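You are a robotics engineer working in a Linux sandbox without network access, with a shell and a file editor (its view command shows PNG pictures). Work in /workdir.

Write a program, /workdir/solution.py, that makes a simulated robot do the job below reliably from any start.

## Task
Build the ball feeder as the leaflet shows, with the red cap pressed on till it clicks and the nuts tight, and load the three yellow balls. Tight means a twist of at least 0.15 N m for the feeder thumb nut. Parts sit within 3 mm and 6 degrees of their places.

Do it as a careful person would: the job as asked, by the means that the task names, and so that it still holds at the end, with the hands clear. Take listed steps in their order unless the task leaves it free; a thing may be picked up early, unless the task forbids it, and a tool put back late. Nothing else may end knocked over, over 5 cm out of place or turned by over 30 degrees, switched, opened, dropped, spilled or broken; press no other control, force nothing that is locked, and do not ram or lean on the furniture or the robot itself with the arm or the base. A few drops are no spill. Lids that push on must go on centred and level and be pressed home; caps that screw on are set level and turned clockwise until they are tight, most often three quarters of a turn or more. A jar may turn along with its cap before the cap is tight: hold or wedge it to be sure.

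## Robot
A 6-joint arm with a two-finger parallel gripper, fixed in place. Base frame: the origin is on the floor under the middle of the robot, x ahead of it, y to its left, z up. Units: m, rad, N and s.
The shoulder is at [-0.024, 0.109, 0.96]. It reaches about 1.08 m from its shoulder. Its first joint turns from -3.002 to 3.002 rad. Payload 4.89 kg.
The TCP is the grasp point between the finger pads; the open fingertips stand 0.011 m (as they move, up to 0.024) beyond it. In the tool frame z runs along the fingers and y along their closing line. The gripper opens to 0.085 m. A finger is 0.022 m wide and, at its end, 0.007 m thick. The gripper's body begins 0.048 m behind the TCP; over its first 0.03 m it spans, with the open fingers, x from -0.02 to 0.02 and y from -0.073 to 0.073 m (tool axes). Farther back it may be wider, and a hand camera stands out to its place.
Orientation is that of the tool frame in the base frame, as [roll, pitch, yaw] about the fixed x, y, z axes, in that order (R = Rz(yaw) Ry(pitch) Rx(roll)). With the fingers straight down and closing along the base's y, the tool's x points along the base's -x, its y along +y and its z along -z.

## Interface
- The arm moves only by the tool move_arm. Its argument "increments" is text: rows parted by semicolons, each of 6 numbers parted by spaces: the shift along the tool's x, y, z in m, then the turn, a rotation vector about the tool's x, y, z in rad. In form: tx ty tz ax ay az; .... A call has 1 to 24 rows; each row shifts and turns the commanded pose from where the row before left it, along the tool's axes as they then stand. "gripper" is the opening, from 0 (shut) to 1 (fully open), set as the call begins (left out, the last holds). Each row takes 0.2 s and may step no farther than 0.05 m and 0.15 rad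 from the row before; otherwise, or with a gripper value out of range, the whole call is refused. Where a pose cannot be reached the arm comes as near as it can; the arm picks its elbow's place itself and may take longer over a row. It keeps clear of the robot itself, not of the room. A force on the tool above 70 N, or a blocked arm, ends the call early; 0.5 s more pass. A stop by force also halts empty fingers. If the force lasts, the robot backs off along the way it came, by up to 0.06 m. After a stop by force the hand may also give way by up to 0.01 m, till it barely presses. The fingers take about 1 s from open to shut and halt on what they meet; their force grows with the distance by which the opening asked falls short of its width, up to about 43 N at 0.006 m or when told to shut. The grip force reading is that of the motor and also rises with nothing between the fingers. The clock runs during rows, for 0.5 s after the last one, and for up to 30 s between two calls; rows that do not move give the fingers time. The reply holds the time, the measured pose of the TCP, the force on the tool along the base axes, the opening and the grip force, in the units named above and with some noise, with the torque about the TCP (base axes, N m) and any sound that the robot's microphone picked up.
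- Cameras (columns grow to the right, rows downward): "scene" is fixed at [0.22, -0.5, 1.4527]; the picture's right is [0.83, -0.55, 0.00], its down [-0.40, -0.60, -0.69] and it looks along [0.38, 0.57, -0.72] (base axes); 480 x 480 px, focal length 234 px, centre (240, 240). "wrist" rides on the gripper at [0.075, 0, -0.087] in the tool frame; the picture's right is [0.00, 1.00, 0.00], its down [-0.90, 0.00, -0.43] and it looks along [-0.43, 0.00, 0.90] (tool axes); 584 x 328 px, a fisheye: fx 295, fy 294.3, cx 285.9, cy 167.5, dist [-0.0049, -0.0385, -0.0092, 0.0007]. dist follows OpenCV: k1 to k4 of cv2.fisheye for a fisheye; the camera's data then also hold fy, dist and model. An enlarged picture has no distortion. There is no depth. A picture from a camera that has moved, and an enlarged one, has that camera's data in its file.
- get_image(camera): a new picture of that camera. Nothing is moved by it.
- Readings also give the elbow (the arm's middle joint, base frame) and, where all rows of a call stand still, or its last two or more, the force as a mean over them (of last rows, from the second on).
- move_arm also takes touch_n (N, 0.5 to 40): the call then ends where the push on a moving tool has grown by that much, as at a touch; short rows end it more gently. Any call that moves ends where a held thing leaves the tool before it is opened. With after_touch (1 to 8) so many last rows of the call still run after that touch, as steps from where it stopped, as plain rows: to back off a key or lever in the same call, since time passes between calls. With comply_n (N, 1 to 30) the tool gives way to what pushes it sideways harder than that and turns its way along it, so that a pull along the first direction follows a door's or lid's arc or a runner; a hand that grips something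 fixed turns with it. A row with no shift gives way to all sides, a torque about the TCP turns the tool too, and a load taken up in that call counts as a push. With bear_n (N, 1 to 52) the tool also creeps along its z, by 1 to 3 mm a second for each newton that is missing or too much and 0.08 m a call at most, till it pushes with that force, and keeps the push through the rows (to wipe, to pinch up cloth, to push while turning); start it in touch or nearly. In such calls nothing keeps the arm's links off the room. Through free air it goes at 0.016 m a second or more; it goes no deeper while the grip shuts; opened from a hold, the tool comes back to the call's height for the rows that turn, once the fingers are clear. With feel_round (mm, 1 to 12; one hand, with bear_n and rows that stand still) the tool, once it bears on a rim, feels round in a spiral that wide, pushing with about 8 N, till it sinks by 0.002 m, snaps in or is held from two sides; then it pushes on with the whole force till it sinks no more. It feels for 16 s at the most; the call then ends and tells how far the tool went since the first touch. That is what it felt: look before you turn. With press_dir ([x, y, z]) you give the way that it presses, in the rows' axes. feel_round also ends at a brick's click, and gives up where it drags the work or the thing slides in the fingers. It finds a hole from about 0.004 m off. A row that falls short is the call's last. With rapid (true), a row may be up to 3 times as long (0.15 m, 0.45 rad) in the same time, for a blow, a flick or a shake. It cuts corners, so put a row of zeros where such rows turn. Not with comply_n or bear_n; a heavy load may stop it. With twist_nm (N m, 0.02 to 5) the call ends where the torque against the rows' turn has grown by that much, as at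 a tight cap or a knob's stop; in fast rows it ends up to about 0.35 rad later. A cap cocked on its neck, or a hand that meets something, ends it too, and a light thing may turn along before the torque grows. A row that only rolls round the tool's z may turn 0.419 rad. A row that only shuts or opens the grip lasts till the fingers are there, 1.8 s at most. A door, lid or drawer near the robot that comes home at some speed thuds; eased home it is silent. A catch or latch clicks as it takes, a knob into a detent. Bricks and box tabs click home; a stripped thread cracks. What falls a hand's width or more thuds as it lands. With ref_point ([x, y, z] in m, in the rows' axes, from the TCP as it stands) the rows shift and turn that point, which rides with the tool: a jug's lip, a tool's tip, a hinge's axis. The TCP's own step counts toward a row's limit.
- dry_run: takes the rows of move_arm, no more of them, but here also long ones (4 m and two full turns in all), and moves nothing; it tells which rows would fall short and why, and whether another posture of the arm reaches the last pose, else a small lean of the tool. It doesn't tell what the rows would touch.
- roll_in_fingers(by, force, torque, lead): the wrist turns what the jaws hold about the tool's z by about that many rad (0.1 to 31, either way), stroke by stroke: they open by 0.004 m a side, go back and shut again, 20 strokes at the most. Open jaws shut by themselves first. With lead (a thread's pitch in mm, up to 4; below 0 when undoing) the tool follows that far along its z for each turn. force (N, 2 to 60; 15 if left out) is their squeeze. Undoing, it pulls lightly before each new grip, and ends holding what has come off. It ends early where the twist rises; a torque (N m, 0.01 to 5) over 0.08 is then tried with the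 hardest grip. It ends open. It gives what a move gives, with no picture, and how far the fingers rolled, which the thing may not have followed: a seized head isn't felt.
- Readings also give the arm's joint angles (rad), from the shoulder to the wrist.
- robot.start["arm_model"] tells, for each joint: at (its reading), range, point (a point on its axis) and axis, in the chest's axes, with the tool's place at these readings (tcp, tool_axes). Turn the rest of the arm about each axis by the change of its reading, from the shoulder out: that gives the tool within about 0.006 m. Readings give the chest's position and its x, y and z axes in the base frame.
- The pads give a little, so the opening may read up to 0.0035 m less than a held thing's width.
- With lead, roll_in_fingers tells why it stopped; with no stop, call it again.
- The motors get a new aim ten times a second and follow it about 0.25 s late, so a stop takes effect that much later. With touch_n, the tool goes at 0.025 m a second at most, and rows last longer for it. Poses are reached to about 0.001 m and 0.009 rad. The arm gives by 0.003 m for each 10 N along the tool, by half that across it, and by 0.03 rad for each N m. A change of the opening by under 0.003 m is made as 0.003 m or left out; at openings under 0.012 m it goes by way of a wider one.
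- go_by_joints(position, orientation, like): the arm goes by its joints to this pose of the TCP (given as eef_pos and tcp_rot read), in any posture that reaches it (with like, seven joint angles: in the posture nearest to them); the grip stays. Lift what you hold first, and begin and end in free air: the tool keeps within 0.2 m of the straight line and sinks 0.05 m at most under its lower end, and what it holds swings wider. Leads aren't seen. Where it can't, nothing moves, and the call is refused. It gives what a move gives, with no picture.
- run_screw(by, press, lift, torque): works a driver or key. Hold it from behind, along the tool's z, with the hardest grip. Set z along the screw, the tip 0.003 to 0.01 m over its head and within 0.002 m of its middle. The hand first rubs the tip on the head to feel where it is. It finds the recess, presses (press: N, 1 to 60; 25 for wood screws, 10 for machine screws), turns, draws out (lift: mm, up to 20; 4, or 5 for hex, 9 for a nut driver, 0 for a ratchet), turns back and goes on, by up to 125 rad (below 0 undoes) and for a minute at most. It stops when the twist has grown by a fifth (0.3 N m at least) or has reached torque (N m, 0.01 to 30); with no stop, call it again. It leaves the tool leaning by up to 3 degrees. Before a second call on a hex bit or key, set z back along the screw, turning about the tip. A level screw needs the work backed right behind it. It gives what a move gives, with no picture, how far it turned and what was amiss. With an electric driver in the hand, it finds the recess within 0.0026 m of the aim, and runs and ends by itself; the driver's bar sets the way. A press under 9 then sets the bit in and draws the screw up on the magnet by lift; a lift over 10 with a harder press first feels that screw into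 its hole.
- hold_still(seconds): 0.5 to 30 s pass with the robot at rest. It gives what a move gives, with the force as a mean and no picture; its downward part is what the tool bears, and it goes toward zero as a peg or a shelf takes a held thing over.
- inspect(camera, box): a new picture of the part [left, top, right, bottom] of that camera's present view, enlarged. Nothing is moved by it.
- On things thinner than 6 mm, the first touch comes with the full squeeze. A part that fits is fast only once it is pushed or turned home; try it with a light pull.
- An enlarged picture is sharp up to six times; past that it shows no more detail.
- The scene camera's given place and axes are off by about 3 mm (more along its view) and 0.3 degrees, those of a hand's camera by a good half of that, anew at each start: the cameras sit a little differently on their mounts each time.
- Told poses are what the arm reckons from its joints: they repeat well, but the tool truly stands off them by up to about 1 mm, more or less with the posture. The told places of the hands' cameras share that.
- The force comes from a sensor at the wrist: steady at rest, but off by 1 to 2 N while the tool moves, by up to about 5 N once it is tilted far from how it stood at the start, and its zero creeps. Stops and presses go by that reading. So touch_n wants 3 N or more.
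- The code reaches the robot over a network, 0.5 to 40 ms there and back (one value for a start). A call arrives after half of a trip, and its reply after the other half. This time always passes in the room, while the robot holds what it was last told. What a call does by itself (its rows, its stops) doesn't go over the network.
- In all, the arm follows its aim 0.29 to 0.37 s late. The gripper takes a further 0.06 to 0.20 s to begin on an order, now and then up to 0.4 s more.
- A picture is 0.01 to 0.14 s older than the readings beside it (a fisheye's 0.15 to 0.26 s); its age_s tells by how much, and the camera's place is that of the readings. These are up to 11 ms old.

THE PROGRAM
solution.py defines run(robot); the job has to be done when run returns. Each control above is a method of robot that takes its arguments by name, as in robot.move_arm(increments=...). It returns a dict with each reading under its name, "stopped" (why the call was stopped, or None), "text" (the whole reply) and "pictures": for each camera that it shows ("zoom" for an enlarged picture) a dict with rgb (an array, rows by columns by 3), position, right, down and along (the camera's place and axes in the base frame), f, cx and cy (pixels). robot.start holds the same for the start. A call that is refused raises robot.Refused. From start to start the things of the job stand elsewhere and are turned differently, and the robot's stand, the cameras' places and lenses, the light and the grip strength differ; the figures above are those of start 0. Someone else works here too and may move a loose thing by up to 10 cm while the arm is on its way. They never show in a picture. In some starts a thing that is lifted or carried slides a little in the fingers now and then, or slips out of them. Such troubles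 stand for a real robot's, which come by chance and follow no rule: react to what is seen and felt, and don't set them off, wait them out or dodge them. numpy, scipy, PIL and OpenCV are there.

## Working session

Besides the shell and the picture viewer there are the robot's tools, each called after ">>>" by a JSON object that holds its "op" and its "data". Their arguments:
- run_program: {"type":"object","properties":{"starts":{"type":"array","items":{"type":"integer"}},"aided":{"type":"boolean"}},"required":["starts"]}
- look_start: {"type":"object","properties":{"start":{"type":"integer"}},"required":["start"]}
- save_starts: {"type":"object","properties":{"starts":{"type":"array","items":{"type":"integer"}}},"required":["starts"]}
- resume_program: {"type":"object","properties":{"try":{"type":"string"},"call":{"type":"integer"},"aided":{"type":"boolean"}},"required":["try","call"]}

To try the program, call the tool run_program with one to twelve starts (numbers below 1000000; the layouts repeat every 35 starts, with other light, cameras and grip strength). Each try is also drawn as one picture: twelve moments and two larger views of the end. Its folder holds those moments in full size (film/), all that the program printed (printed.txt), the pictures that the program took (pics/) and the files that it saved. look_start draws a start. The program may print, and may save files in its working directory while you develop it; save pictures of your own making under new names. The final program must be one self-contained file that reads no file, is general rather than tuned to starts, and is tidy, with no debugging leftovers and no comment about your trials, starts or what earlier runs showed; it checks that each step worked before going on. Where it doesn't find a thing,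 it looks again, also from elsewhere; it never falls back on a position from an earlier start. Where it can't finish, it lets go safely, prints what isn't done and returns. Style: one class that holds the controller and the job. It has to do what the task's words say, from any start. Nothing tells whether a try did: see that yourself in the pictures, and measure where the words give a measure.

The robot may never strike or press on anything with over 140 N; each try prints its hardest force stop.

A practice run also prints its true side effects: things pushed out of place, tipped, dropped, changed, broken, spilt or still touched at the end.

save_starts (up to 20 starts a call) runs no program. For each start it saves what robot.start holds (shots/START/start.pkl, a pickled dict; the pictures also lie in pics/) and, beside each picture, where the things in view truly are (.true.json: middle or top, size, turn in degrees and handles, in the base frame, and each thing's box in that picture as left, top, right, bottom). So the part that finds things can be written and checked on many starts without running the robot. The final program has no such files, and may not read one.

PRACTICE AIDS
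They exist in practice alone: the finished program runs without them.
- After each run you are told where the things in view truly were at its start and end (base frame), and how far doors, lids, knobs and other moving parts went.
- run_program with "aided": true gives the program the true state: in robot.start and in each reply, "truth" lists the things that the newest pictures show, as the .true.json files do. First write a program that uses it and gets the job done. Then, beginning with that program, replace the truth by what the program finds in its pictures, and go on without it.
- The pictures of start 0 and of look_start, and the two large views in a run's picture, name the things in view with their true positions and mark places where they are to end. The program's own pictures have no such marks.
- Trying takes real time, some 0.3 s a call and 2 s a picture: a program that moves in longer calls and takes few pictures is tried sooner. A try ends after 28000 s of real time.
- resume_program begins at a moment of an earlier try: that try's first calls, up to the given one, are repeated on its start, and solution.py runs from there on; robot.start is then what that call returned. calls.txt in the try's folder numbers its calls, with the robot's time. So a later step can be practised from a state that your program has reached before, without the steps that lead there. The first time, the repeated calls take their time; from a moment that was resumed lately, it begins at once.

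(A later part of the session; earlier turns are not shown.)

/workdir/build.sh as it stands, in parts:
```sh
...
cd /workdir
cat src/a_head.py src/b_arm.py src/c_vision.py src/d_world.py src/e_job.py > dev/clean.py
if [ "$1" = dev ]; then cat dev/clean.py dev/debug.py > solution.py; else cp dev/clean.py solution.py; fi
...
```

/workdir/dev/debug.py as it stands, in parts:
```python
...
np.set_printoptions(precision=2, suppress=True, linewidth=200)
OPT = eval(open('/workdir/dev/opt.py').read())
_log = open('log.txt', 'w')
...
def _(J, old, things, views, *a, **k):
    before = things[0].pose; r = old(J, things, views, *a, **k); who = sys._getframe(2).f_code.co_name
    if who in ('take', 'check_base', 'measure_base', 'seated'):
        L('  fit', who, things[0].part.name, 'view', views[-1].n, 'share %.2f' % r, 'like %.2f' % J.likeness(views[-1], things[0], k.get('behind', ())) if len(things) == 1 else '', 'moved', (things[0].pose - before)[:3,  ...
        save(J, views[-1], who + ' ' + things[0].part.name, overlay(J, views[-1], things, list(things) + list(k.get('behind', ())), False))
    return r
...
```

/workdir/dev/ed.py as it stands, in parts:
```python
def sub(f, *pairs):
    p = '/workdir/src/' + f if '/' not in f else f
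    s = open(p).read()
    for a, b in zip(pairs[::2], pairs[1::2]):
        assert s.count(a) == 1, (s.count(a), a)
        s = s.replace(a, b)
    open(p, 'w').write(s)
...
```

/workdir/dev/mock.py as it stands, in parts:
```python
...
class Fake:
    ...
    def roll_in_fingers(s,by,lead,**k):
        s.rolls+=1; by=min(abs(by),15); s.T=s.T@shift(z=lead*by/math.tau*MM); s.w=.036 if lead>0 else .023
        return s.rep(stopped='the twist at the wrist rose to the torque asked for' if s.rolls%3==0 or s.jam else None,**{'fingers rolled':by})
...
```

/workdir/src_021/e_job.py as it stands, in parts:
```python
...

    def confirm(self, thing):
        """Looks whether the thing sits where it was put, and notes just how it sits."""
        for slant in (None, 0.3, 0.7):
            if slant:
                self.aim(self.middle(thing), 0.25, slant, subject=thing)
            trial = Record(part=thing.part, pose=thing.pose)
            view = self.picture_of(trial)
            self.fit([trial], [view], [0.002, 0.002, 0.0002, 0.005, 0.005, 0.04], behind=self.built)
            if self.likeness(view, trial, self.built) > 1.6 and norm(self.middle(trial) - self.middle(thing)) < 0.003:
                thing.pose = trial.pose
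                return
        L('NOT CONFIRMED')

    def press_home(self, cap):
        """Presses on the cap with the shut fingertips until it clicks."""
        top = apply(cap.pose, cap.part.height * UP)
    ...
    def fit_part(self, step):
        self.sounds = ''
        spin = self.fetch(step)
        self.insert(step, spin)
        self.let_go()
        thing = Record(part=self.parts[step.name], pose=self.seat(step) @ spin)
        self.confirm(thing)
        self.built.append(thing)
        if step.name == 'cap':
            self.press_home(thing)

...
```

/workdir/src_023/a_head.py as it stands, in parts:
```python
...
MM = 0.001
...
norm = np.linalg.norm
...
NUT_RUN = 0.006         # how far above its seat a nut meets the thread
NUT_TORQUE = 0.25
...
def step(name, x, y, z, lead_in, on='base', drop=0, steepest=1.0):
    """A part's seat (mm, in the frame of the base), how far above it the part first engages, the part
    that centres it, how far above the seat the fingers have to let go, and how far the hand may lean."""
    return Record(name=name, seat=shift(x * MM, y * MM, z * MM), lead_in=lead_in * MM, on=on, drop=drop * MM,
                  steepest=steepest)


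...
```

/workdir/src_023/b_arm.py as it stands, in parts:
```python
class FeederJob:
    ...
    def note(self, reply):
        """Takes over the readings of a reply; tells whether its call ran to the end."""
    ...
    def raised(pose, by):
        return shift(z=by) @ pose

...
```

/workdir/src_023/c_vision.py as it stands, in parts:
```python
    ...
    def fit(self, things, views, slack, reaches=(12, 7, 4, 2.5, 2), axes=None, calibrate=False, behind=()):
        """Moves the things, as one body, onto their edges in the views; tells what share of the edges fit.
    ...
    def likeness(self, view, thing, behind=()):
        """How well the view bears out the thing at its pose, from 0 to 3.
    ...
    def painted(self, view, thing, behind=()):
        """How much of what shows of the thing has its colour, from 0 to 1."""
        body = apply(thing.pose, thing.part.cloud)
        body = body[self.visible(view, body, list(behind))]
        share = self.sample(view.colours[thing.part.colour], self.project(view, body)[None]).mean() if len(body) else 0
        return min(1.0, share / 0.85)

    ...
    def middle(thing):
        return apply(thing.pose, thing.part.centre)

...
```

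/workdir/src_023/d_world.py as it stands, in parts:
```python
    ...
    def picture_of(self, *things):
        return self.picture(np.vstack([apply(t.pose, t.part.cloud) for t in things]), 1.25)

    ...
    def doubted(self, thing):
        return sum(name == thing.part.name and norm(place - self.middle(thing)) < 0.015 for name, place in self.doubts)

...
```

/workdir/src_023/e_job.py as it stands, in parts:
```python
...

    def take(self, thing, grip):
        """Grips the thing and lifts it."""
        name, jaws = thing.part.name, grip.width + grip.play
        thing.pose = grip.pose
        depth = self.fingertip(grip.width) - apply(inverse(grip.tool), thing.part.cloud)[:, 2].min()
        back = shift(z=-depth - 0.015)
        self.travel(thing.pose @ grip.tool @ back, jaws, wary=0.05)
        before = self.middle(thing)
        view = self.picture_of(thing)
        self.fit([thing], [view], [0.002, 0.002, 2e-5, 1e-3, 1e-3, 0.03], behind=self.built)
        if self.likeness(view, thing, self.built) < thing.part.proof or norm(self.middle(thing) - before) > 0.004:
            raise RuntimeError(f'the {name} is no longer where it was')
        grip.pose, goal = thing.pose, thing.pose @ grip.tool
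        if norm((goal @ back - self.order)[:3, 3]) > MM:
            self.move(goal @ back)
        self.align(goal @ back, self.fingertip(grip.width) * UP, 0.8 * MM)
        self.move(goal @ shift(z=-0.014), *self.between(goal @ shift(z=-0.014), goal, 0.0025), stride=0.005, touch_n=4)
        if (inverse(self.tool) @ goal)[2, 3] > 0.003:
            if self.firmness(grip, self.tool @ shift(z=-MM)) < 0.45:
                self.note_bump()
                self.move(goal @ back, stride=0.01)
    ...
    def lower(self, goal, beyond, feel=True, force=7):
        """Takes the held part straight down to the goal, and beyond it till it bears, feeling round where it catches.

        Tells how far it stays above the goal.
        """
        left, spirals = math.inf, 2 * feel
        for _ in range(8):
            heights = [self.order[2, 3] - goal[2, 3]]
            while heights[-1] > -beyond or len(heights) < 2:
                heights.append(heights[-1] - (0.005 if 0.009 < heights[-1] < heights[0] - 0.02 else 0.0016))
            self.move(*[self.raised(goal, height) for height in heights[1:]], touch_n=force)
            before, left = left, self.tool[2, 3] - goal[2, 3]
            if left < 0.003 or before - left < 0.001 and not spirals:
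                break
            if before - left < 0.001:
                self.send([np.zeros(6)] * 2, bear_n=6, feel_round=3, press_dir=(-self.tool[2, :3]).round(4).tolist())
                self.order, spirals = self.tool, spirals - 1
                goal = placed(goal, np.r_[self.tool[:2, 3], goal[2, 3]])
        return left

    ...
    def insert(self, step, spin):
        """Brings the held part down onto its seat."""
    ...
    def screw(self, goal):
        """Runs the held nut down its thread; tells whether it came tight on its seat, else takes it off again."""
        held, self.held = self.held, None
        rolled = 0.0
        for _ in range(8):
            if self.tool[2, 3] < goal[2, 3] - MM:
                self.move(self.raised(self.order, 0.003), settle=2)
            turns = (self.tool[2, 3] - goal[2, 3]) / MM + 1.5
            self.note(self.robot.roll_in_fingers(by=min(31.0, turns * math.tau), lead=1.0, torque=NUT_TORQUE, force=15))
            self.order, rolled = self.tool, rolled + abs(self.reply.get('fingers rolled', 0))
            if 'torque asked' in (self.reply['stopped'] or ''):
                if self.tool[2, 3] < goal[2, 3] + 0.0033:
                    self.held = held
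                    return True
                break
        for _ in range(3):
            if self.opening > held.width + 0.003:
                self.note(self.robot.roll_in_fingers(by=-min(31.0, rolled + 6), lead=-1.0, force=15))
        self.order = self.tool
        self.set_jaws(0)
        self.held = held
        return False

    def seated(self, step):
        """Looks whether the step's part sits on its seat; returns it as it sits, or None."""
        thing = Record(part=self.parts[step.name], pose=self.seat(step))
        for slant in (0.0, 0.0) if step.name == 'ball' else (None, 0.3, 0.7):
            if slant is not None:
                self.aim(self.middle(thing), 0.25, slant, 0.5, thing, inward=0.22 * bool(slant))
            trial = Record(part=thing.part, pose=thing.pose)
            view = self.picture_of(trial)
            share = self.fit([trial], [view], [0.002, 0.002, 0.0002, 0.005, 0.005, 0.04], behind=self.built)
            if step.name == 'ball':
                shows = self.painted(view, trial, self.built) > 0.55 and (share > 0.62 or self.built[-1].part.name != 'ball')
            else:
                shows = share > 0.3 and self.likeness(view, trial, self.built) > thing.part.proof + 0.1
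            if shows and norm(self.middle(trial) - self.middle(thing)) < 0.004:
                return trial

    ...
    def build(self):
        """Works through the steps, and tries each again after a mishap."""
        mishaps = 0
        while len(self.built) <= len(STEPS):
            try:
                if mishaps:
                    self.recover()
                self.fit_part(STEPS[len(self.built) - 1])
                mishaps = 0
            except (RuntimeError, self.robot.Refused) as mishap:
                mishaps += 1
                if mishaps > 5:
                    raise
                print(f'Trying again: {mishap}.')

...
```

```bash
cd /workdir && cat dev/ed.py && cat > /tmp/e.py <<'EOF'
import sys; sys.path.insert(0,'/workdir/dev')
from ed import *
sub('e_job.py','''        before = self.middle(thing)
        view = self.picture_of(thing)
        self.fit([thing], [view], [0.002, 0.002, 2e-5, 1e-3, 1e-3, 0.03], behind=self.built)
        if self.likeness(view, thing, self.built) < thing.part.proof or norm(self.middle(thing) - before) > 0.004:
            raise RuntimeError(f'the {name} is no longer where it was')
''','''        self.confirm(thing)
''','''    def take(self, thing, grip):
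''','''    def confirm(self, thing):
        """Trims the thing's pose in a picture from close by; raises if it doesn't show there.

        Where that has happened before and the thing was plainly found again, the close view is merely a poor one.
        """
        view, seen = self.picture_of(thing), Record(part=thing.part, pose=thing.pose)
        self.fit([seen], [view], [0.002, 0.002, 2e-5, 1e-3, 1e-3, 0.03], behind=self.built)
        if self.likeness(view, seen, self.built) > thing.part.proof and norm(self.middle(seen) - self.middle(thing)) < 0.004:
            thing.pose = seen.pose
        elif not self.doubted(thing) or thing.likeness < thing.part.proof + 0.6:
            self.doubts.append((thing.part.name, self.middle(thing)))
            raise RuntimeError(f'the {thing.part.name} does not show where it was')

    def take(self, thing, grip):
''','''        left, spirals = math.inf, 2 * feel
''','''        left, spirals = math.inf, 2 * feel
        home = 0.0015 if self.held.part.size > 0.11 else 0.003      # a plate that hangs on one rod is nearly down
''','if left < 0.003 or before','if left < home or before',
'''            self.note(self.robot.roll_in_fingers(by=min(31.0, turns * math.tau), lead=1.0, torque=NUT_TORQUE, force=15))
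''','''            torque = NUT_TORQUE if rolled < 1.3 * run else 0.8 * NUT_TORQUE       # weak fingers slip on a tight nut
            self.note(self.robot.roll_in_fingers(by=min(31.0, turns * math.tau), lead=1.0, torque=torque, force=15))
''','''        rolled = 0.0
''','''        rolled, run = 0.0, NUT_RUN / MM * math.tau
''','if self.tool[2, 3] < goal[2, 3] + 0.0033:','if rolled > 0.85 * run or self.tool[2, 3] < goal[2, 3] + 0.0033:',
'''            share = self.fit([trial], [view], [0.002, 0.002, 0.0002, 0.005, 0.005, 0.04], behind=self.built)
            if step.name == 'ball':
                shows = self.painted(view, trial, self.built) > 0.55 and (share > 0.62 or self.built[-1].part.name != 'ball')
''','''            share = self.fit([trial], [view], slack, behind=self.built)
            if step.name == 'ball':
                below = Record(part=thing.part, pose=self.raised(thing.pose, -thing.part.height))
                shows = self.painted(view, trial, self.built) > 0.65 and (
                    self.built[-1].part.name != 'ball' or share > self.fit([below], [view], slack, behind=self.built[:-1]))
''','''        for slant in (0.0, 0.0) if step''','''        slack = [0.002, 0.002, 0.0002, 0.005, 0.005, 0.04]
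        for slant in (0.0, 0.0) if step''','mishaps > 5','mishaps > 7')
EOF
python3 /tmp/e.py; sed -i "s/if who in ('take', /if who in ('confirm', /" dev/debug.py; ./build.sh dev; diff src_023/e_job.py src/e_job.py | head -80
```

```text
def sub(f, *pairs):
    p = '/workdir/src/' + f if '/' not in f else f
    s = open(p).read()
    for a, b in zip(pairs[::2], pairs[1::2]):
        assert s.count(a) == 1, (s.count(a), a)
        s = s.replace(a, b)
    open(p, 'w').write(s)
def method(f, name, new):
    import re
    p = '/workdir/src/' + f if '/' not in f else f; s = open(p).read()
    m = re.search(r'^(    @staticmethod\n)?    def %s\(.*?(?=^    (def |@|# --)|^def |\Z)' % name, s, re.S | re.M); assert m, name
    tail = '\n' if m.group(0).endswith('\n\n') and new else ''
    if m.group(0).endswith('\n\n\n') and new: tail = '\n\n'
    open(p, 'w').write(s[:m.start()] + new + tail + s[m.end():])
1766 solution.py
132a133,145
>     def confirm(self, thing):
>         """Trims the thing's pose in a picture from close by; raises if it doesn't show there.
> 
>         Where that has happened before and the thing was plainly found again, the close view is merely a poor one.
>         """
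>         view, seen = self.picture_of(thing), Record(part=thing.part, pose=thing.pose)
>         self.fit([seen], [view], [0.002, 0.002, 2e-5, 1e-3, 1e-3, 0.03], behind=self.built)
>         if self.likeness(view, seen, self.built) > thing.part.proof and norm(self.middle(seen) - self.middle(thing)) < 0.004:
>             thing.pose = seen.pose
>         elif not self.doubted(thing) or thing.likeness < thing.part.proof + 0.6:
>             self.doubts.append((thing.part.name, self.middle(thing)))
>             raise RuntimeError(f'the {thing.part.name} does not show where it was')
> 
140,144c153
<         before = self.middle(thing)
<         view = self.picture_of(thing)
<         self.fit([thing], [view], [0.002, 0.002, 2e-5, 1e-3, 1e-3, 0.03], behind=self.built)
<         if self.likeness(view, thing, self.built) < thing.part.proof or norm(self.middle(thing) - before) > 0.004:
<             raise RuntimeError(f'the {name} is no longer where it was')
---
>         self.confirm(thing)
214a224
>         home = 0.0015 if self.held.part.size > 0.11 else 0.003      # a plate that hangs on one rod is nearly down
221c231
<             if left < 0.003 or before - left < 0.001 and not spirals:
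---
>             if left < home or before - left < 0.001 and not spirals:
381c391
<         rolled = 0.0
---
>         rolled, run = 0.0, NUT_RUN / MM * math.tau
386c396,397
<             self.note(self.robot.roll_in_fingers(by=min(31.0, turns * math.tau), lead=1.0, torque=NUT_TORQUE, force=15))
---
>             torque = NUT_TORQUE if rolled < 1.3 * run else 0.8 * NUT_TORQUE       # weak fingers slip on a tight nut
>             self.note(self.robot.roll_in_fingers(by=min(31.0, turns * math.tau), lead=1.0, torque=torque, force=15))
389c400
<                 if self.tool[2, 3] < goal[2, 3] + 0.0033:
---
>                 if rolled > 0.85 * run or self.tool[2, 3] < goal[2, 3] + 0.0033:
403a415
>         slack = [0.002, 0.002, 0.0002, 0.005, 0.005, 0.04]
409c421
<             share = self.fit([trial], [view], [0.002, 0.002, 0.0002, 0.005, 0.005, 0.04], behind=self.built)
---
>             share = self.fit([trial], [view], slack, behind=self.built)
411c423,425
<                 shows = self.painted(view, trial, self.built) > 0.55 and (share > 0.62 or self.built[-1].part.name != 'ball')
---
>                 below = Record(part=thing.part, pose=self.raised(thing.pose, -thing.part.height))
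>                 shows = self.painted(view, trial, self.built) > 0.65 and (
>                     self.built[-1].part.name != 'ball' or share > self.fit([below], [view], slack, behind=self.built[:-1]))
472c486
<                 if mishaps > 5:
---
>                 if mishaps > 7:
```

>>> {"op": "run_program", "data": {"starts": [20,21,22,23,24,25,26,27,28,29,30,31]}}

```text
start 20: the program ran to its end; ended at 1647 s after 638 calls; force stops 0; side effects: none; picture: runs/024_start20/film.png
truly, at the start (base frame, m): feeder base middle [0.819, 0.152, 0.809], turned -92.0 degrees; gear motor middle [0.831, 0.499, 0.801], turned 81.0 degrees; ball chute middle [0.689, -0.115, 0.764], turned 2.0 degrees; lower deck middle [0.714, 0.371, 0.757], turned -88.0 degrees; pocket disc middle [0.687, 0.531, 0.757], turned 176.0 degrees; top deck middle [0.894, 0.378, 0.756], turned -88.0 degrees; long spacer middle [0.904, 0.003, 0.779], turned -92.0 degrees; feeder ball middle [0.66, -0.215, 0.76], turned -126.0 degrees; long spacer middle [0.902, -0.047, 0.779], turned -92.0 degrees; short spacer middle [0.769, -0.076, 0.769], turned -91.0 degrees; feeder ball middle [0.794, -0.233, 0.768], turned -92.0 degrees; long spacer middle [0.901, -0.097, 0.779], turned -92.0 degrees; short spacer middle [0.829, -0.054, 0.769], turned 131.0 degrees; feeder ball middle [0.868, -0.236, 0.768], turned -92.0 degrees; feeder tube middle [0.924, -0.163, 0.788], turned 78.0 degrees; loading collar middle [0.84, -0.159, 0.761], turned -124.0 degrees
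truly, at the end (base frame, m): feeder base middle [0.819, 0.152, 0.809], turned -92.0 degrees; ball chute middle [0.767, 0.154, 0.768], turned -92.0 degrees; lower deck middle [0.82, 0.161, 0.823], turned -92.0 degrees; pocket disc middle [0.82, 0.152, 0.842], turned 178.0 degrees; top deck middle [0.819, 0.16, 0.869], turned -92.0 degrees; feeder ball middle [0.817, 0.111, 0.919], turned -178.0 degrees; long spacer middle [0.822, 0.226, 0.783], turned -43.0 degrees; feeder ball middle [0.819, 0.113, 0.879], turned -91.0 degrees; feeder tube middle [0.818, 0.112, 0.906], turned 74.0 degrees; loading collar middle [0.818, 0.113, 0.949], turned -50.0 degrees; feeder thumb nut middle [0.882, 0.113, 0.874], turned -88.0 degrees; feeder thumb nut middle [0.822, 0.226, 0.874], turned -33.0 degrees; feeder thumb nut middle [0.754, 0.118, 0.874], turned 70.0 degrees; shaft cap middle [0.82, 0.152, 0.858], turned 153.0 degrees; feeder parts board middle [0.812, -0.114, 0.75], turned -92.0 degrees; ball feeder leaflet middle [1.096, 0.24, 0.873], turned -93.0 degrees
Trying again: the pocket disc slipped out of the fingers.
Trying again: the pocket disc slipped out of the fingers.
Trying again: the tube slipped out of the fingers.
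The feeder is built and loaded.

start 21: the simulator could not run this start; take another

start 22: the program ran to its end; ended at 4099 s after 1935 calls; force stops 0; side effects: none; picture: runs/024_start22/film.png
truly, at the start (base frame, m): feeder base middle [0.798, 0.254, 0.809], turned -89.0 degrees; gear motor middle [0.838, 0.635, 0.801], turned -78.0 degrees; ball chute middle [0.643, -0.011, 0.764], turned -142.0 degrees; lower deck middle [0.668, 0.46, 0.757], turned -90.0 degrees; pocket disc middle [0.703, 0.645, 0.757], turned -157.0 degrees; top deck middle [0.848, 0.46, 0.756], turned -90.0 degrees; long spacer middle [0.836, 0.1, 0.779], turned -90.0 degrees; short spacer middle [0.809, 0.145, 0.754], turned 9.0 degrees; feeder ball middle [0.66, -0.14, 0.768], turned -90.0 degrees; long spacer middle [0.836, 0.05, 0.779], turned -90.0 degrees; short spacer middle [0.858, -0.081, 0.769], turned -59.0 degrees; feeder ball middle [0.734, -0.14, 0.768], turned -90.0 degrees; long spacer middle [0.836, 0.0, 0.779], turned -90.0 degrees; short spacer middle [0.695, 0.068, 0.769], turned 166.0 degrees; feeder ball middle [0.731, 0.017, 0.768], turned -77.0 degrees; feeder tube middle [0.894, 0.098, 0.784], turned 76.0 degrees
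truly, at the end (base frame, m): feeder base middle [0.798, 0.254, 0.809], turned -89.0 degrees; gear motor middle [0.798, 0.254, 0.805], turned -179.0 degrees; ball chute middle [0.744, 0.253, 0.768], turned -89.0 degrees; lower deck middle [0.798, 0.262, 0.823], turned -89.0 degrees; pocket disc middle [0.798, 0.254, 0.842], turned -178.0 degrees; top deck middle [0.798, 0.261, 0.869], turned -89.0 degrees; short spacer middle [0.734, 0.216, 0.84], turned -8.0 degrees; feeder ball middle [0.66, -0.14, 0.768], turned -90.0 degrees; long spacer middle [0.797, 0.328, 0.783], turned -102.0 degrees; short spacer middle [0.797, 0.328, 0.84], turned -50.0 degrees; feeder ball middle [0.734, -0.14, 0.768], turned -90.0 degrees; long spacer middle [0.735, 0.216, 0.783], turned -85.0 degrees; feeder ball middle [0.731, 0.017, 0.768], turned -77.0 degrees; feeder tube middle [0.895, 0.098, 0.784], turned 76.0 degrees; loading collar middle [0.793, -0.062, 0.761], turned 24.0 degrees; feeder thumb nut middle [0.618, 0.329, 0.752], turned -75.0 degrees
Trying again: the cap does not show where it was.
Trying again: the cap can not be taken the right way.
Trying again: the cap slipped out of the fingers.
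Trying again: the fingers can not get at the nut.
Trying again: the nut slipped out of the fingers.
Trying again: the nut can not be taken the right way.
Trying again: the nut can not be taken the right way.
Trying again: the nut can not be taken the right way.
Trying again: the nut can not be taken the right way.
Trying again: the nut can not be taken the right way.
Giving up: the nut can not be taken the right way. Not fitted: nut, tube, collar, ball, ball, ball.

start 23: the simulator could not run this start; take another

start 24: the simulator could not run this start; take another

start 25: the simulator could not run this start; take another

start 26: the program ran to its end; ended at 1703 s after 641 calls; force stops 0; side effects: none; picture: runs/024_start26/film.png
truly, at the start (base frame, m): feeder base middle [0.806, 0.151, 0.809], turned 91.0 degrees; gear motor middle [0.812, 0.517, 0.801], turned -36.0 degrees; ball chute middle [0.633, -0.13, 0.764], turned -81.0 degrees; lower deck middle [0.661, 0.367, 0.757], turned -88.0 degrees; pocket disc middle [0.658, 0.543, 0.757], turned -68.0 degrees; top deck middle [0.84, 0.372, 0.756], turned -88.0 degrees; long spacer middle [0.832, 0.004, 0.779], turned -88.0 degrees; short spacer middle [0.668, -0.053, 0.769], turned -96.0 degrees; feeder ball middle [0.636, -0.243, 0.768], turned -58.0 degrees; long spacer middle [0.834, -0.045, 0.779], turned -88.0 degrees; short spacer middle [0.788, 0.047, 0.756], turned -172.0 degrees; feeder ball middle [0.73, -0.245, 0.77], turned 32.0 degrees; long spacer middle [0.836, -0.095, 0.779], turned -88.0 degrees; short spacer middle [0.78, -0.098, 0.769], turned -88.0 degrees; feeder ball middle [0.845, -0.239, 0.768], turned 124.0 degrees; feeder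 tube middle [0.835, -0.163, 0.788], turned -88.0 degrees
truly, at the end (base frame, m): feeder base middle [0.806, 0.151, 0.809], turned 91.0 degrees; gear motor middle [0.807, 0.152, 0.805], turned -90.0 degrees; ball chute middle [0.859, 0.152, 0.768], turned 90.0 degrees; lower deck middle [0.807, 0.143, 0.823], turned 91.0 degrees; pocket disc middle [0.807, 0.152, 0.842], turned -90.0 degrees; top deck middle [0.806, 0.143, 0.869], turned 90.0 degrees; long spacer middle [0.807, 0.077, 0.783], turned -77.0 degrees; feeder ball middle [0.808, 0.192, 0.879], turned -9.0 degrees; long spacer middle [0.742, 0.188, 0.783], turned -63.0 degrees; short spacer middle [0.807, 0.078, 0.84], turned -72.0 degrees; feeder ball middle [0.806, 0.191, 0.919], turned 39.0 degrees; feeder tube middle [0.807, 0.192, 0.906], turned -91.0 degrees; loading collar middle [0.807, 0.192, 0.949], turned -133.0 degrees; feeder thumb nut middle [0.742, 0.188, 0.874], turned 61.0 degrees; feeder thumb nut middle [0.87, 0.189, 0.874], turned -22.0 degrees; feeder thumb nut middle [0.807, 0.077, 0.874], turned 12.0 degrees
Trying again: the short spacer slipped out of the fingers.
The feeder is built and loaded.

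start 27: the simulator could not run this start; take another

start 28: the program ran to its end; ended at 1855 s after 707 calls; force stops 0; side effects: none; picture: runs/024_start28/film.png
truly, at the start (base frame, m): feeder base middle [0.613, 0.204, 0.809], turned 177.0 degrees; gear motor middle [0.702, 0.555, 0.801], turned 112.0 degrees; ball chute middle [0.524, 0.004, 0.764], turned -39.0 degrees; lower deck middle [0.563, 0.411, 0.757], turned -93.0 degrees; pocket disc middle [0.575, 0.587, 0.757], turned -73.0 degrees; top deck middle [0.743, 0.401, 0.756], turned -93.0 degrees; long spacer middle [0.736, 0.05, 0.779], turned -90.0 degrees; short spacer middle [0.665, -0.037, 0.769], turned 124.0 degrees; feeder ball middle [0.536, -0.198, 0.768], turned -60.0 degrees; long spacer middle [0.736, 0.0, 0.779], turned -90.0 degrees; short spacer middle [0.695, 0.037, 0.769], turned 156.0 degrees; feeder ball middle [0.634, -0.19, 0.768], turned -90.0 degrees; long spacer middle [0.736, -0.05, 0.779], turned -90.0 degrees; short spacer middle [0.582, -0.137, 0.769], turned -25.0 degrees; feeder ball middle [0.732, -0.185, 0.768], turned -105.0 degrees; feeder tube middle [0.733, -0.118, 0.788], turned -90.0 degrees
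truly, at the end (base frame, m): feeder base middle [0.612, 0.205, 0.809], turned 178.0 degrees; lower deck middle [0.62, 0.205, 0.823], turned 178.0 degrees; pocket disc middle [0.612, 0.205, 0.842], turned -92.0 degrees; top deck middle [0.62, 0.205, 0.869], turned 178.0 degrees; feeder ball middle [0.572, 0.206, 0.918], turned -110.0 degrees; feeder tube middle [0.573, 0.206, 0.906], turned -121.0 degrees; loading collar middle [0.573, 0.207, 0.949], turned -21.0 degrees; feeder thumb nut middle [0.577, 0.27, 0.874], turned 117.0 degrees; feeder thumb nut middle [0.686, 0.203, 0.874], turned -27.0 degrees; feeder thumb nut middle [0.573, 0.142, 0.874], turned 33.0 degrees; shaft cap middle [0.612, 0.205, 0.858], turned -144.0 degrees; feeder plate board middle [0.657, 0.486, 0.744], turned -93.0 degrees; ball feeder leaflet middle [0.97, 0.258, 0.873], turned -94.0 degrees
Trying again: the pocket disc slipped out of the fingers.
Trying again: the cap does not show where it was.
The feeder is built and loaded.

start 29: the simulator could not run this start; take another

start 30: the program ran to its end; ended at 1588 s after 574 calls; force stops 0; side effects: none; picture: runs/024_start30/film.png
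truly, at the start (base frame, m): feeder base middle [0.712, 0.199, 0.809], turned -86.0 degrees; gear motor middle [0.788, 0.585, 0.801], turned -78.0 degrees; ball chute middle [0.611, -0.048, 0.764], turned -90.0 degrees; lower deck middle [0.618, 0.41, 0.757], turned -90.0 degrees; pocket disc middle [0.595, 0.599, 0.757], turned 67.0 degrees; top deck middle [0.798, 0.41, 0.756], turned -90.0 degrees; long spacer middle [0.786, 0.05, 0.779], turned -90.0 degrees; short spacer middle [0.729, 0.073, 0.769], turned -126.0 degrees; feeder ball middle [0.583, -0.154, 0.768], turned -178.0 degrees; long spacer middle [0.786, 0.0, 0.779], turned -90.0 degrees; short spacer middle [0.661, -0.112, 0.769], turned 119.0 degrees; feeder ball middle [0.645, -0.193, 0.768], turned 70.0 degrees; long spacer middle [0.786, -0.05, 0.779], turned -90.0 degrees; short spacer middle [0.603, -0.109, 0.769], turned -82.0 degrees; feeder ball middle [0.796, -0.194, 0.768], turned -42.0 degrees; feeder tube middle [0.799, -0.122, 0.788], turned 110.0 degrees
truly, at the end (base frame, m): feeder base middle [0.712, 0.2, 0.809], turned -86.0 degrees; ball chute middle [0.66, 0.196, 0.768], turned -86.0 degrees; lower deck middle [0.712, 0.208, 0.823], turned -86.0 degrees; pocket disc middle [0.713, 0.2, 0.842], turned 4.0 degrees; top deck middle [0.712, 0.208, 0.869], turned -86.0 degrees; feeder ball middle [0.717, 0.161, 0.879], turned -80.0 degrees; feeder ball middle [0.715, 0.16, 0.918], turned -69.0 degrees; feeder tube middle [0.716, 0.16, 0.906], turned 121.0 degrees; loading collar middle [0.715, 0.16, 0.949], turned -121.0 degrees; feeder thumb nut middle [0.651, 0.159, 0.874], turned -111.0 degrees; feeder thumb nut middle [0.779, 0.167, 0.874], turned -146.0 degrees; feeder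 thumb nut middle [0.707, 0.274, 0.874], turned 111.0 degrees; shaft cap middle [0.713, 0.2, 0.859], turned 14.0 degrees; ball feeder leaflet middle [1.021, 0.18, 0.873], turned -93.0 degrees; feeder parts board middle [0.698, -0.07, 0.75], turned -90.0 degrees
The feeder is built and loaded.

start 31: the program ran to its end; ended at 1642 s after 618 calls; force stops 0; side effects: none; picture: runs/024_start31/film.png
truly, at the start (base frame, m): feeder base middle [0.759, 0.204, 0.809], turned 95.0 degrees; gear motor middle [0.777, 0.523, 0.801], turned 107.0 degrees; ball chute middle [0.592, -0.095, 0.764], turned 119.0 degrees; lower deck middle [0.618, 0.41, 0.757], turned -90.0 degrees; pocket disc middle [0.62, 0.586, 0.757], turned -70.0 degrees; top deck middle [0.798, 0.41, 0.756], turned -90.0 degrees; long spacer middle [0.781, 0.049, 0.779], turned -89.0 degrees; short spacer middle [0.755, -0.12, 0.769], turned 116.0 degrees; feeder ball middle [0.638, -0.145, 0.768], turned 131.0 degrees; long spacer middle [0.782, -0.001, 0.779], turned -89.0 degrees; short spacer middle [0.711, 0.017, 0.769], turned 78.0 degrees; feeder ball middle [0.684, -0.193, 0.768], turned -89.0 degrees; long spacer middle [0.783, -0.051, 0.779], turned -89.0 degrees; short spacer middle [0.671, -0.02, 0.769], turned -5.0 degrees; feeder ball middle [0.785, -0.186, 0.768], turned -41.0 degrees; feeder tube middle [0.841, -0.017, 0.784], turned -86.0 degrees
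truly, at the end (base frame, m): feeder base middle [0.759, 0.204, 0.809], turned 95.0 degrees; ball chute middle [0.812, 0.209, 0.768], turned 96.0 degrees; lower deck middle [0.76, 0.196, 0.823], turned 95.0 degrees; pocket disc middle [0.759, 0.204, 0.842], turned -84.0 degrees; top deck middle [0.76, 0.196, 0.869], turned 96.0 degrees; long spacer middle [0.82, 0.247, 0.783], turned -53.0 degrees; feeder ball middle [0.757, 0.244, 0.879], turned -20.0 degrees; short spacer middle [0.692, 0.235, 0.84], turned 89.0 degrees; long spacer middle [0.692, 0.235, 0.783], turned -139.0 degrees; feeder ball middle [0.754, 0.244, 0.918], turned -125.0 degrees; feeder tube middle [0.756, 0.244, 0.906], turned -128.0 degrees; loading collar middle [0.756, 0.244, 0.949], turned -128.0 degrees; feeder thumb nut middle [0.82, 0.247, 0.874], turned -58.0 degrees; feeder thumb nut middle [0.692, 0.235, 0.874], turned 54.0 degrees; feeder thumb nut middle [0.766, 0.13, 0.874], turned -25.0 degrees; shaft cap middle [0.759, 0.204, 0.858], turned 53.0 degrees
The feeder is built and loaded.
```

```bash
cd /workdir; free -g; nproc; df -h /workdir | tail -1; du -sh runs; for s in 023_start72 023_start76 023_start77 024_start21 024_start23 024_start24 024_start25 024_start27 024_start29; do echo "== $s"; ls runs/$s | grep -vE "^(d[0-9]|v[0-9]|state)"; stat -c '%y' runs/$s/log.txt; grep -E "^(STEP|MISHAP|END|Trace)" runs/$s/log.txt | tail -2; tail -2 runs/$s/log.txt | cut -c1-200; done; cat /sys/fs/cgroup/memory.max /sys/fs/cgroup/memory.peak /sys/fs/cgroup/memory.events 2>/dev/null
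```

```text
               total        used        free      shared  buff/cache   available
Mem:               3           0           2           0           0           3
Swap:              0           0           0
2
/dev/vda        252G  7.0G   75G   9% /
5.2G	runs
== 023_start72
log.txt
pics
printed.txt
solution.py
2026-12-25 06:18:01.439975080 +0000
STEP 2 long spacer after call 80 wall 270
STEP 3 long spacer after call 117 wall 388
   #139 t262 move {'touch_n': 7} n=24 p=[619.7 223.5 941.6] F=[0.9, -0.7, 0.4] M=[0.1, 0.13, 0.0] w=14.8 g=27 stopped in row 14: the force on the tool 
   #140 t268 hold {'seconds': 1.0} n=1 p=[619.9 223.5 941.9] F=[1.0, -0.6, 0.1] M=[0.08, 0.15, 0.0] w=14.8 g=28  
== 023_start76
log.txt
pics
printed.txt
solution.py
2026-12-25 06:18:01.411975078 +0000
STEP 3 long spacer after call 101 wall 317
STEP 4 long spacer after call 130 wall 393
  lower left -0.1
   #158 t305 move {'gripper': 0.29} n=2 p=[692.8 114.  835.9] F=[-0.4, -0.4, 0.4] M=[0.05, -0.06, -0.01] w=25.2 g=0  
== 023_start77
log.txt
pics
printed.txt
solution.py
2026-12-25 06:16:41.391971703 +0000
STEP 2 long spacer after call 91 wall 337
STEP 3 long spacer after call 117 wall 407
   #129 t257 move {'gripper': 0.0} n=2 p=[806.4  -2.5 823.3] F=[0.7, 0.1, 0.3] M=[0.0, 0.11, 0.02] w=14.4 g=24  
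   #130 t259 move  n=5 p=[806.3  -2.4 848.6] F=[0.4, -0.6, -0.7] M=[0.1, 0.07, 0.01] w=14.4 g=24  
== 024_start21
log.txt
pics
printed.txt
solution.py
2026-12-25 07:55:07.840220827 +0000
STEP 3 long spacer after call 104 wall 259
STEP 4 long spacer after call 130 wall 321
  inhand long spacer view 149 like 2.59 moved [ 0.   -0.14  0.02] [-0.18 -0.03  0.04] True 43.7s
  fit check_base base view 150 share 0.81  moved [-0.11 -0.19  0.02] [-0.    0.   -0.06] 
== 024_start23
log.txt
pics
printed.txt
solution.py
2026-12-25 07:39:45.384181920 +0000
STEP 3 long spacer after call 106 wall 242
STEP 4 long spacer after call 134 wall 297
   #146 t255 move  n=4 p=[781.2 -37.  878.2] F=[0.4, 0.1, -0.4] M=[0.01, 0.05, -0.02] w=14.4 g=22  
  inhand long spacer view 147 like 2.36 moved [0.03 0.15 0.16] [ 0.14 -0.06 -0.02] True 30.9s
== 024_start24
log.txt
pics
printed.txt
solution.py
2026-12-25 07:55:08.044220836 +0000
STEP 3 long spacer after call 121 wall 271
STEP 4 long spacer after call 149 wall 332
   #162 t288 move  n=4 p=[885.3 -87.2 876.3] F=[-0.1, -0.6, -0.2] M=[0.09, -0.02, 0.02] w=14.8 g=32  
  inhand long spacer view 163 like 2.55 moved [-0.89 -0.75  1.38] [-0.79 -0.13 -0.07] True 91.3s
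== 024_start25
log.txt
pics
printed.txt
solution.py
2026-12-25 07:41:57.704187501 +0000
STEP 3 long spacer after call 106 wall 273
STEP 4 long spacer after call 131 wall 331
   #146 t292 move  n=4 p=[733.3 -54.2 875.4] F=[0.2, 0.2, -0.5] M=[-0.04, 0.05, 0.02] w=14.3 g=33  
  inhand long spacer view 147 like 2.25 moved [-0.04 -0.33 -0.08] [-0.14  0.01 -0.1 ] True 24.7s
== 024_start27
log.txt
pics
printed.txt
solution.py
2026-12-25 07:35:10.928170344 +0000
STEP 2 long spacer after call 78 wall 183
STEP 3 long spacer after call 110 wall 259
   #122 t227 move  n=5 p=[785.1  51.3 848.2] F=[0.1, -0.4, -0.7] M=[0.05, 0.03, -0.02] w=15.2 g=43  
   #123 t229 move  n=4 p=[785.   51.3 874.9] F=[0.4, -0.2, -1.0] M=[0.03, 0.07, 0.0] w=15.2 g=44  
== 024_start29
log.txt
pics
printed.txt
solution.py
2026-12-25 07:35:10.928170344 +0000
STEP 2 long spacer after call 116 wall 268
STEP 3 long spacer after call 143 wall 321
   #144 t254 move  n=1 p=[899.6 294.2 930.2] F=[-0.9, 1.2, 0.1] M=[-0.17, -0.11, -0.02] w=25.2 g=0  {'hardest press of base, trunk or arm so far': '81 N'}
   #145 t257 move {'gripper': 1.0} n=13 p=[ 882.9   33.2 1063.2] F=[-0.8, 0.3, -0.8] M=[-0.03, -0.11, 0.01] w=84.8 g=0  {'hardest press of base, trunk or arm so far': '81 N'}
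```

```bash
cd /workdir && grep -vE "^   #" runs/024_start22/log.txt | awk '/^STEP 7/,/^STEP 8/' | grep -vE "align|scan|takes" | cut -c1-200 | head -120
```

```text
STEP 7 cap after call 215 wall 1712
  tri cap True view 220 mid [696.09 148.13 747.29] foot 0.2 tilt 180.0 like 2.97 views 218 220 0.6s
  spot [626.2  319.52 740.79]
  tri cap True view 231 mid [696.02 148.13 747.29] foot 0.2 tilt 180.0 like 2.95 views 229 231 0.7s
  plan cap 0.1s cost 4.22 width 17 play 10 firm 0.53 low 1.5 take [ 32.08 -13.99  66.44] put [-24.71  24.71  45.  ] to tilt 110
  fit confirm cap view 235 share 0.59 like 2.38 moved [ 0.12 -0.97 -0.  ] [-0.   -0.   -0.03] 
  inhand cap view 242 like 1.97 moved [ 0.22 -0.16  0.29] [-0.03  0.03 -0.02] True 0.4s
  inhand cap view 245 like 2.01 moved [-3.38 -0.02  3.84] [-0.4  -1.85  0.58] True 0.4s
  lower left -4.6
  tri cap True view 255 mid [632.49 319.78 749.46] foot 0.2 tilt 90.0 like 2.71 views 253 255 0.6s
  spot [683.65 466.07 740.79]
  tri cap True view 266 mid [632.65 320.06 749.47] foot 0.2 tilt 90.0 like 2.54 views 264 266 0.6s
  plan cap 0.1s cost 3.60 width 17 play 10 firm 0.79 low 1.5 take [ -26.86   22.44 -129.87] put [ 17.47  30.26 -30.  ] to tilt 20
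  fit confirm cap view 271 share 0.44 like 2.09 moved [ 0.93  1.75 -0.  ] [ 0.   -0.   -1.99] 
  inhand cap view 278 like 1.49 moved [0. 0. 0.] [-0.  0. -0.] False 0.4s
  inhand cap view 280 like 1.71 moved [-3.52  0.64  4.85] [ 0.17  0.03 -0.25] True 0.4s
  lower left 5.0
  tri cap True view 292 mid [684.69 462.74 755.29] foot 8.2 tilt 180.0 like 3.00 views 290 292 0.6s
  spot [631.73 326.44 740.79]
  tri cap True view 303 mid [684.76 462.72 755.29] foot 8.2 tilt 180.0 like 3.01 views 301 303 0.6s
  plan cap 0.1s cost 3.99 width 17 play 10 firm 0.53 low 9.5 take [ 32.84 -12.1   69.78] put [-24.71  24.71  45.  ] to tilt 110
  fit confirm cap view 307 share 0.00 like 0.75 moved [-0.03 -0.08 -0.  ] [ 0.  0. -0.] 
MISHAP the cap does not show where it was
STEP 7 cap after call 308 wall 1918
  tri cap True view 313 mid [740.17 453.54 755.29] foot 8.2 tilt 180.0 like 3.04 views 311 313 0.9s
  spot [613.96 181.58 740.79]
  tri cap True view 324 mid [740.23 453.74 755.29] foot 8.2 tilt 180.0 like 3.00 views 322 324 0.8s
  plan cap 0.2s cost 4.14 width 17 play 10 firm 0.53 low 9.5 take [ 28.79 -19.9   55.35] put [-33.76   9.04  75.  ] to tilt 110
  fit confirm cap view 328 share 0.77 like 2.59 moved [-0.3  -0.79 -0.  ] [-0.   0.  -0.1] 
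  inhand cap view 334 like 1.84 moved [-0.04 -0.39 -0.05] [-0.03  0.02 -0.01] True 0.3s
  inhand cap view 337 like 2.02 moved [-3.45 -0.5   4.87] [ 0.1   0.01 -0.15] True 0.5s
  lower left -4.5
  tri cap True view 346 mid [617.52 187.38 749.3 ] foot 0.2 tilt 90.0 like 2.56 views 344 346 0.7s
  spot [625.28 315.82 740.79]
  tri cap True view 357 mid [617.12 188.58 748.62] foot -0.9 tilt 98.3 like 2.32 views 355 357 0.7s
  plan cap 0.1s cost 5.06 width 17 play 10 firm 0.47 low 1.5 take [-41.11  13.71  71.56] put [ 33.76   9.04 105.  ] to tilt 20
  fit confirm cap view 361 share 0.37 like 1.93 moved [-0.  -0.3 -0. ] [ 0.   -0.    0.94] 
  inhand cap view 367 like 2.11 moved [-3.26 -0.9   5.73] [-0.37  4.18  0.44] True 0.5s
  inhand cap view 370 like 2.09 moved [ 0.32 -0.92  0.36] [-0.18 -0.01 -0.23] True 0.6s
  lower left -3.0
  tri cap True view 381 mid [627.24 308.45 747.29] foot 0.2 tilt 180.0 like 2.45 views 379 381 0.8s
  spot [649.3  431.32 740.79]
  tri cap True view 392 mid [627.08 308.42 747.29] foot 0.2 tilt 180.0 like 2.45 views 390 392 0.8s
  plan cap 0.1s cost 4.13 width 17 play 10 firm 0.79 low 1.5 take [-53.32  13.47  75.82] put [ 10.57  10.57 135.  ] to tilt 110
  fit confirm cap view 396 share 0.58 like 2.34 moved [ 0.22  0.46 -0.  ] [ 0.   -0.   -0.03] 
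  inhand cap view 402 like 1.70 moved [-0.13 -0.58  0.05] [-0.01  0.    0.03] True 0.3s
  inhand cap view 405 like 1.88 moved [ 0.29 -0.12  0.73] [ 0.28 -0.03  1.03] True 0.7s
  lower left 8.6
  tri cap True view 418 mid [652.21 426.79 757.25] foot 8.2 tilt 90.0 like 2.80 views 416 418 1.0s
  spot [732.6  575.26 740.79]
  tri cap True view 429 mid [652.36 426.84 757.27] foot 8.2 tilt 90.0 like 2.78 views 427 429 0.9s
  plan cap 0.2s cost 1.55 width 17 play 10 firm 0.95 low 10.8 take [-10.78  10.43 135.92] put [-10.03 -17.37 150.  ] to tilt 110
  fit confirm cap view 433 share 0.79 like 2.50 moved [ 0.03  0.54 -0.  ] [-0.   -0.    0.14] 
  inhand cap view 439 like 2.15 moved [0.05 1.3  0.64] [ 0.   -0.31  1.01] True 0.1s
  inhand cap view 441 like 2.25 moved [ 0.05 -0.28  0.48] [-0.24 -0.04  0.67] True 0.1s
  lower left 8.1
  tri cap True view 453 mid [737.34 574.51 757.44] foot 8.2 tilt 90.0 like 2.68 views 451 453 0.8s
  spot [657.27 179.31 740.79]
  tri cap True view 464 mid [737.39 574.64 757.47] foot 8.2 tilt 90.0 like 2.70 views 462 464 0.7s
  plan cap 0.1s cost 3.69 width 17 play 10 firm 0.79 low 9.5 take [-15.28 -31.49 -25.88] put [  33.76   -9.04 -105.  ] to tilt 20
  fit confirm cap view 469 share 0.92 like 2.90 moved [ 0.31 -0.39 -0.  ] [ 0.    0.   -1.02] 
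  inhand cap view 476 like 2.51 moved [0.12 0.1  0.16] [-0.21 -0.   -0.3 ] True 0.1s
  inhand cap view 479 like 2.43 moved [ 0.88 -0.07  0.35] [ 0.14  0.92 -0.17] True 0.5s
  lower left -1.5
MISHAP the cap can not be taken the right way
STEP 7 cap after call 485 wall 2377
  tri cap True view 490 mid [658.5  175.68 747.29] foot 0.2 tilt 0.0 like 2.91 views 488 490 0.9s
  plan cap 0.3s cost 1.49 width 17 play 10 firm 1.00 low 2.0 take [-0.    0.   -3.29] put [-0.09 -0.05  1.6 ] to tilt 0
  fit confirm cap view 494 share 0.83 like 2.82 moved [-0.17  0.13 -0.  ] [ 0.   -0.    0.01] 
MISHAP the cap slipped out of the fingers
STEP 7 cap after call 501 wall 2418
  tri cap True view 506 mid [751.13 173.4  755.29] foot 8.2 tilt 180.0 like 2.86 views 504 506 0.9s
  spot [688.45 472.74 740.79]
  tri cap True view 517 mid [750.23 172.56 758.57] foot 11.5 tilt 180.0 like 2.93 views 515 517 1.0s
  plan cap 0.1s cost 5.72 width 17 play 10 firm 0.74 low 13.5 take [ 27.02 -35.99  36.9 ] put [-24.95   0.    90.  ] to tilt 110
  fit confirm cap view 521 share 0.74 like 2.51 moved [ 0.33  0.28 -0.  ] [-0.    0.   -0.04] 
  inhand cap view 527 like 1.74 moved [-0.34 -0.14 -0.32] [-0.    0.02  0.01] True 0.3s
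  inhand cap view 530 like 2.16 moved [-0.09 -0.8   0.1 ] [ 0.05  0.01 -0.12] True 0.1s
  lower left 7.8
  tri cap True view 543 mid [688.92 478.57 757.27] foot 8.2 tilt 90.0 like 2.66 views 541 543 0.8s
  spot [658.68 572.58 740.79]
  tri cap True view 554 mid [688.73 478.23 757.29] foot 8.2 tilt 90.0 like 2.71 views 552 554 0.8s
  plan cap 0.0s cost 3.50 width 17 play 10 firm 0.79 low 9.5 take [35.   -0.05 89.91] put [-24.71 -24.71 135.  ] to tilt 20
  fit confirm cap view 558 share 0.67 like 2.60 moved [ 0.3   0.53 -0.  ] [-0.01 -0.    0.42] 
  inhand cap view 564 like 2.35 moved [-0.01 -1.05 -0.03] [-0.18  0.03 -0.27] True 0.1s
  inhand cap view 567 like 2.40 moved [0.23 0.13 0.13] [-0.08 -0.06  0.12] True 0.1s
  lower left 7.1
  tri cap True view 580 mid [658.62 572.78 755.29] foot 8.2 tilt 0.0 like 3.06 views 578 580 0.9s
  plan cap 0.3s cost 1.83 width 17 play 10 firm 0.84 low 10.0 take [-4.1   6.87 30.84] put [-4.29  6.76 31.59] to tilt 0
  fit confirm cap view 584 share 0.92 like 2.91 moved [-0.25  0.34 -0.  ] [ 0.   -0.    0.03] 
  inhand cap view 589 like 2.59 moved [ 0.05 -0.29  0.53] [ 0.02 -0.09 -0.13] True 0.1s
  inhand cap view 591 like 2.46 moved [-0.02  0.06  0.09] [ 0.01 -0.03 -0.08] True 0.1s
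  fit check_base base view 592 share 0.80  moved [-0.09  0.08 -0.03] [-0.   -0.   -0.01] 
  lower left 0.3
  fit seated cap view 605 share 0.89 like 2.87 moved [-0.16 -0.96 -0.08] [-0.02 -0.04  0.16] 
STEP 8 short spacer after call 605 wall 2674
```

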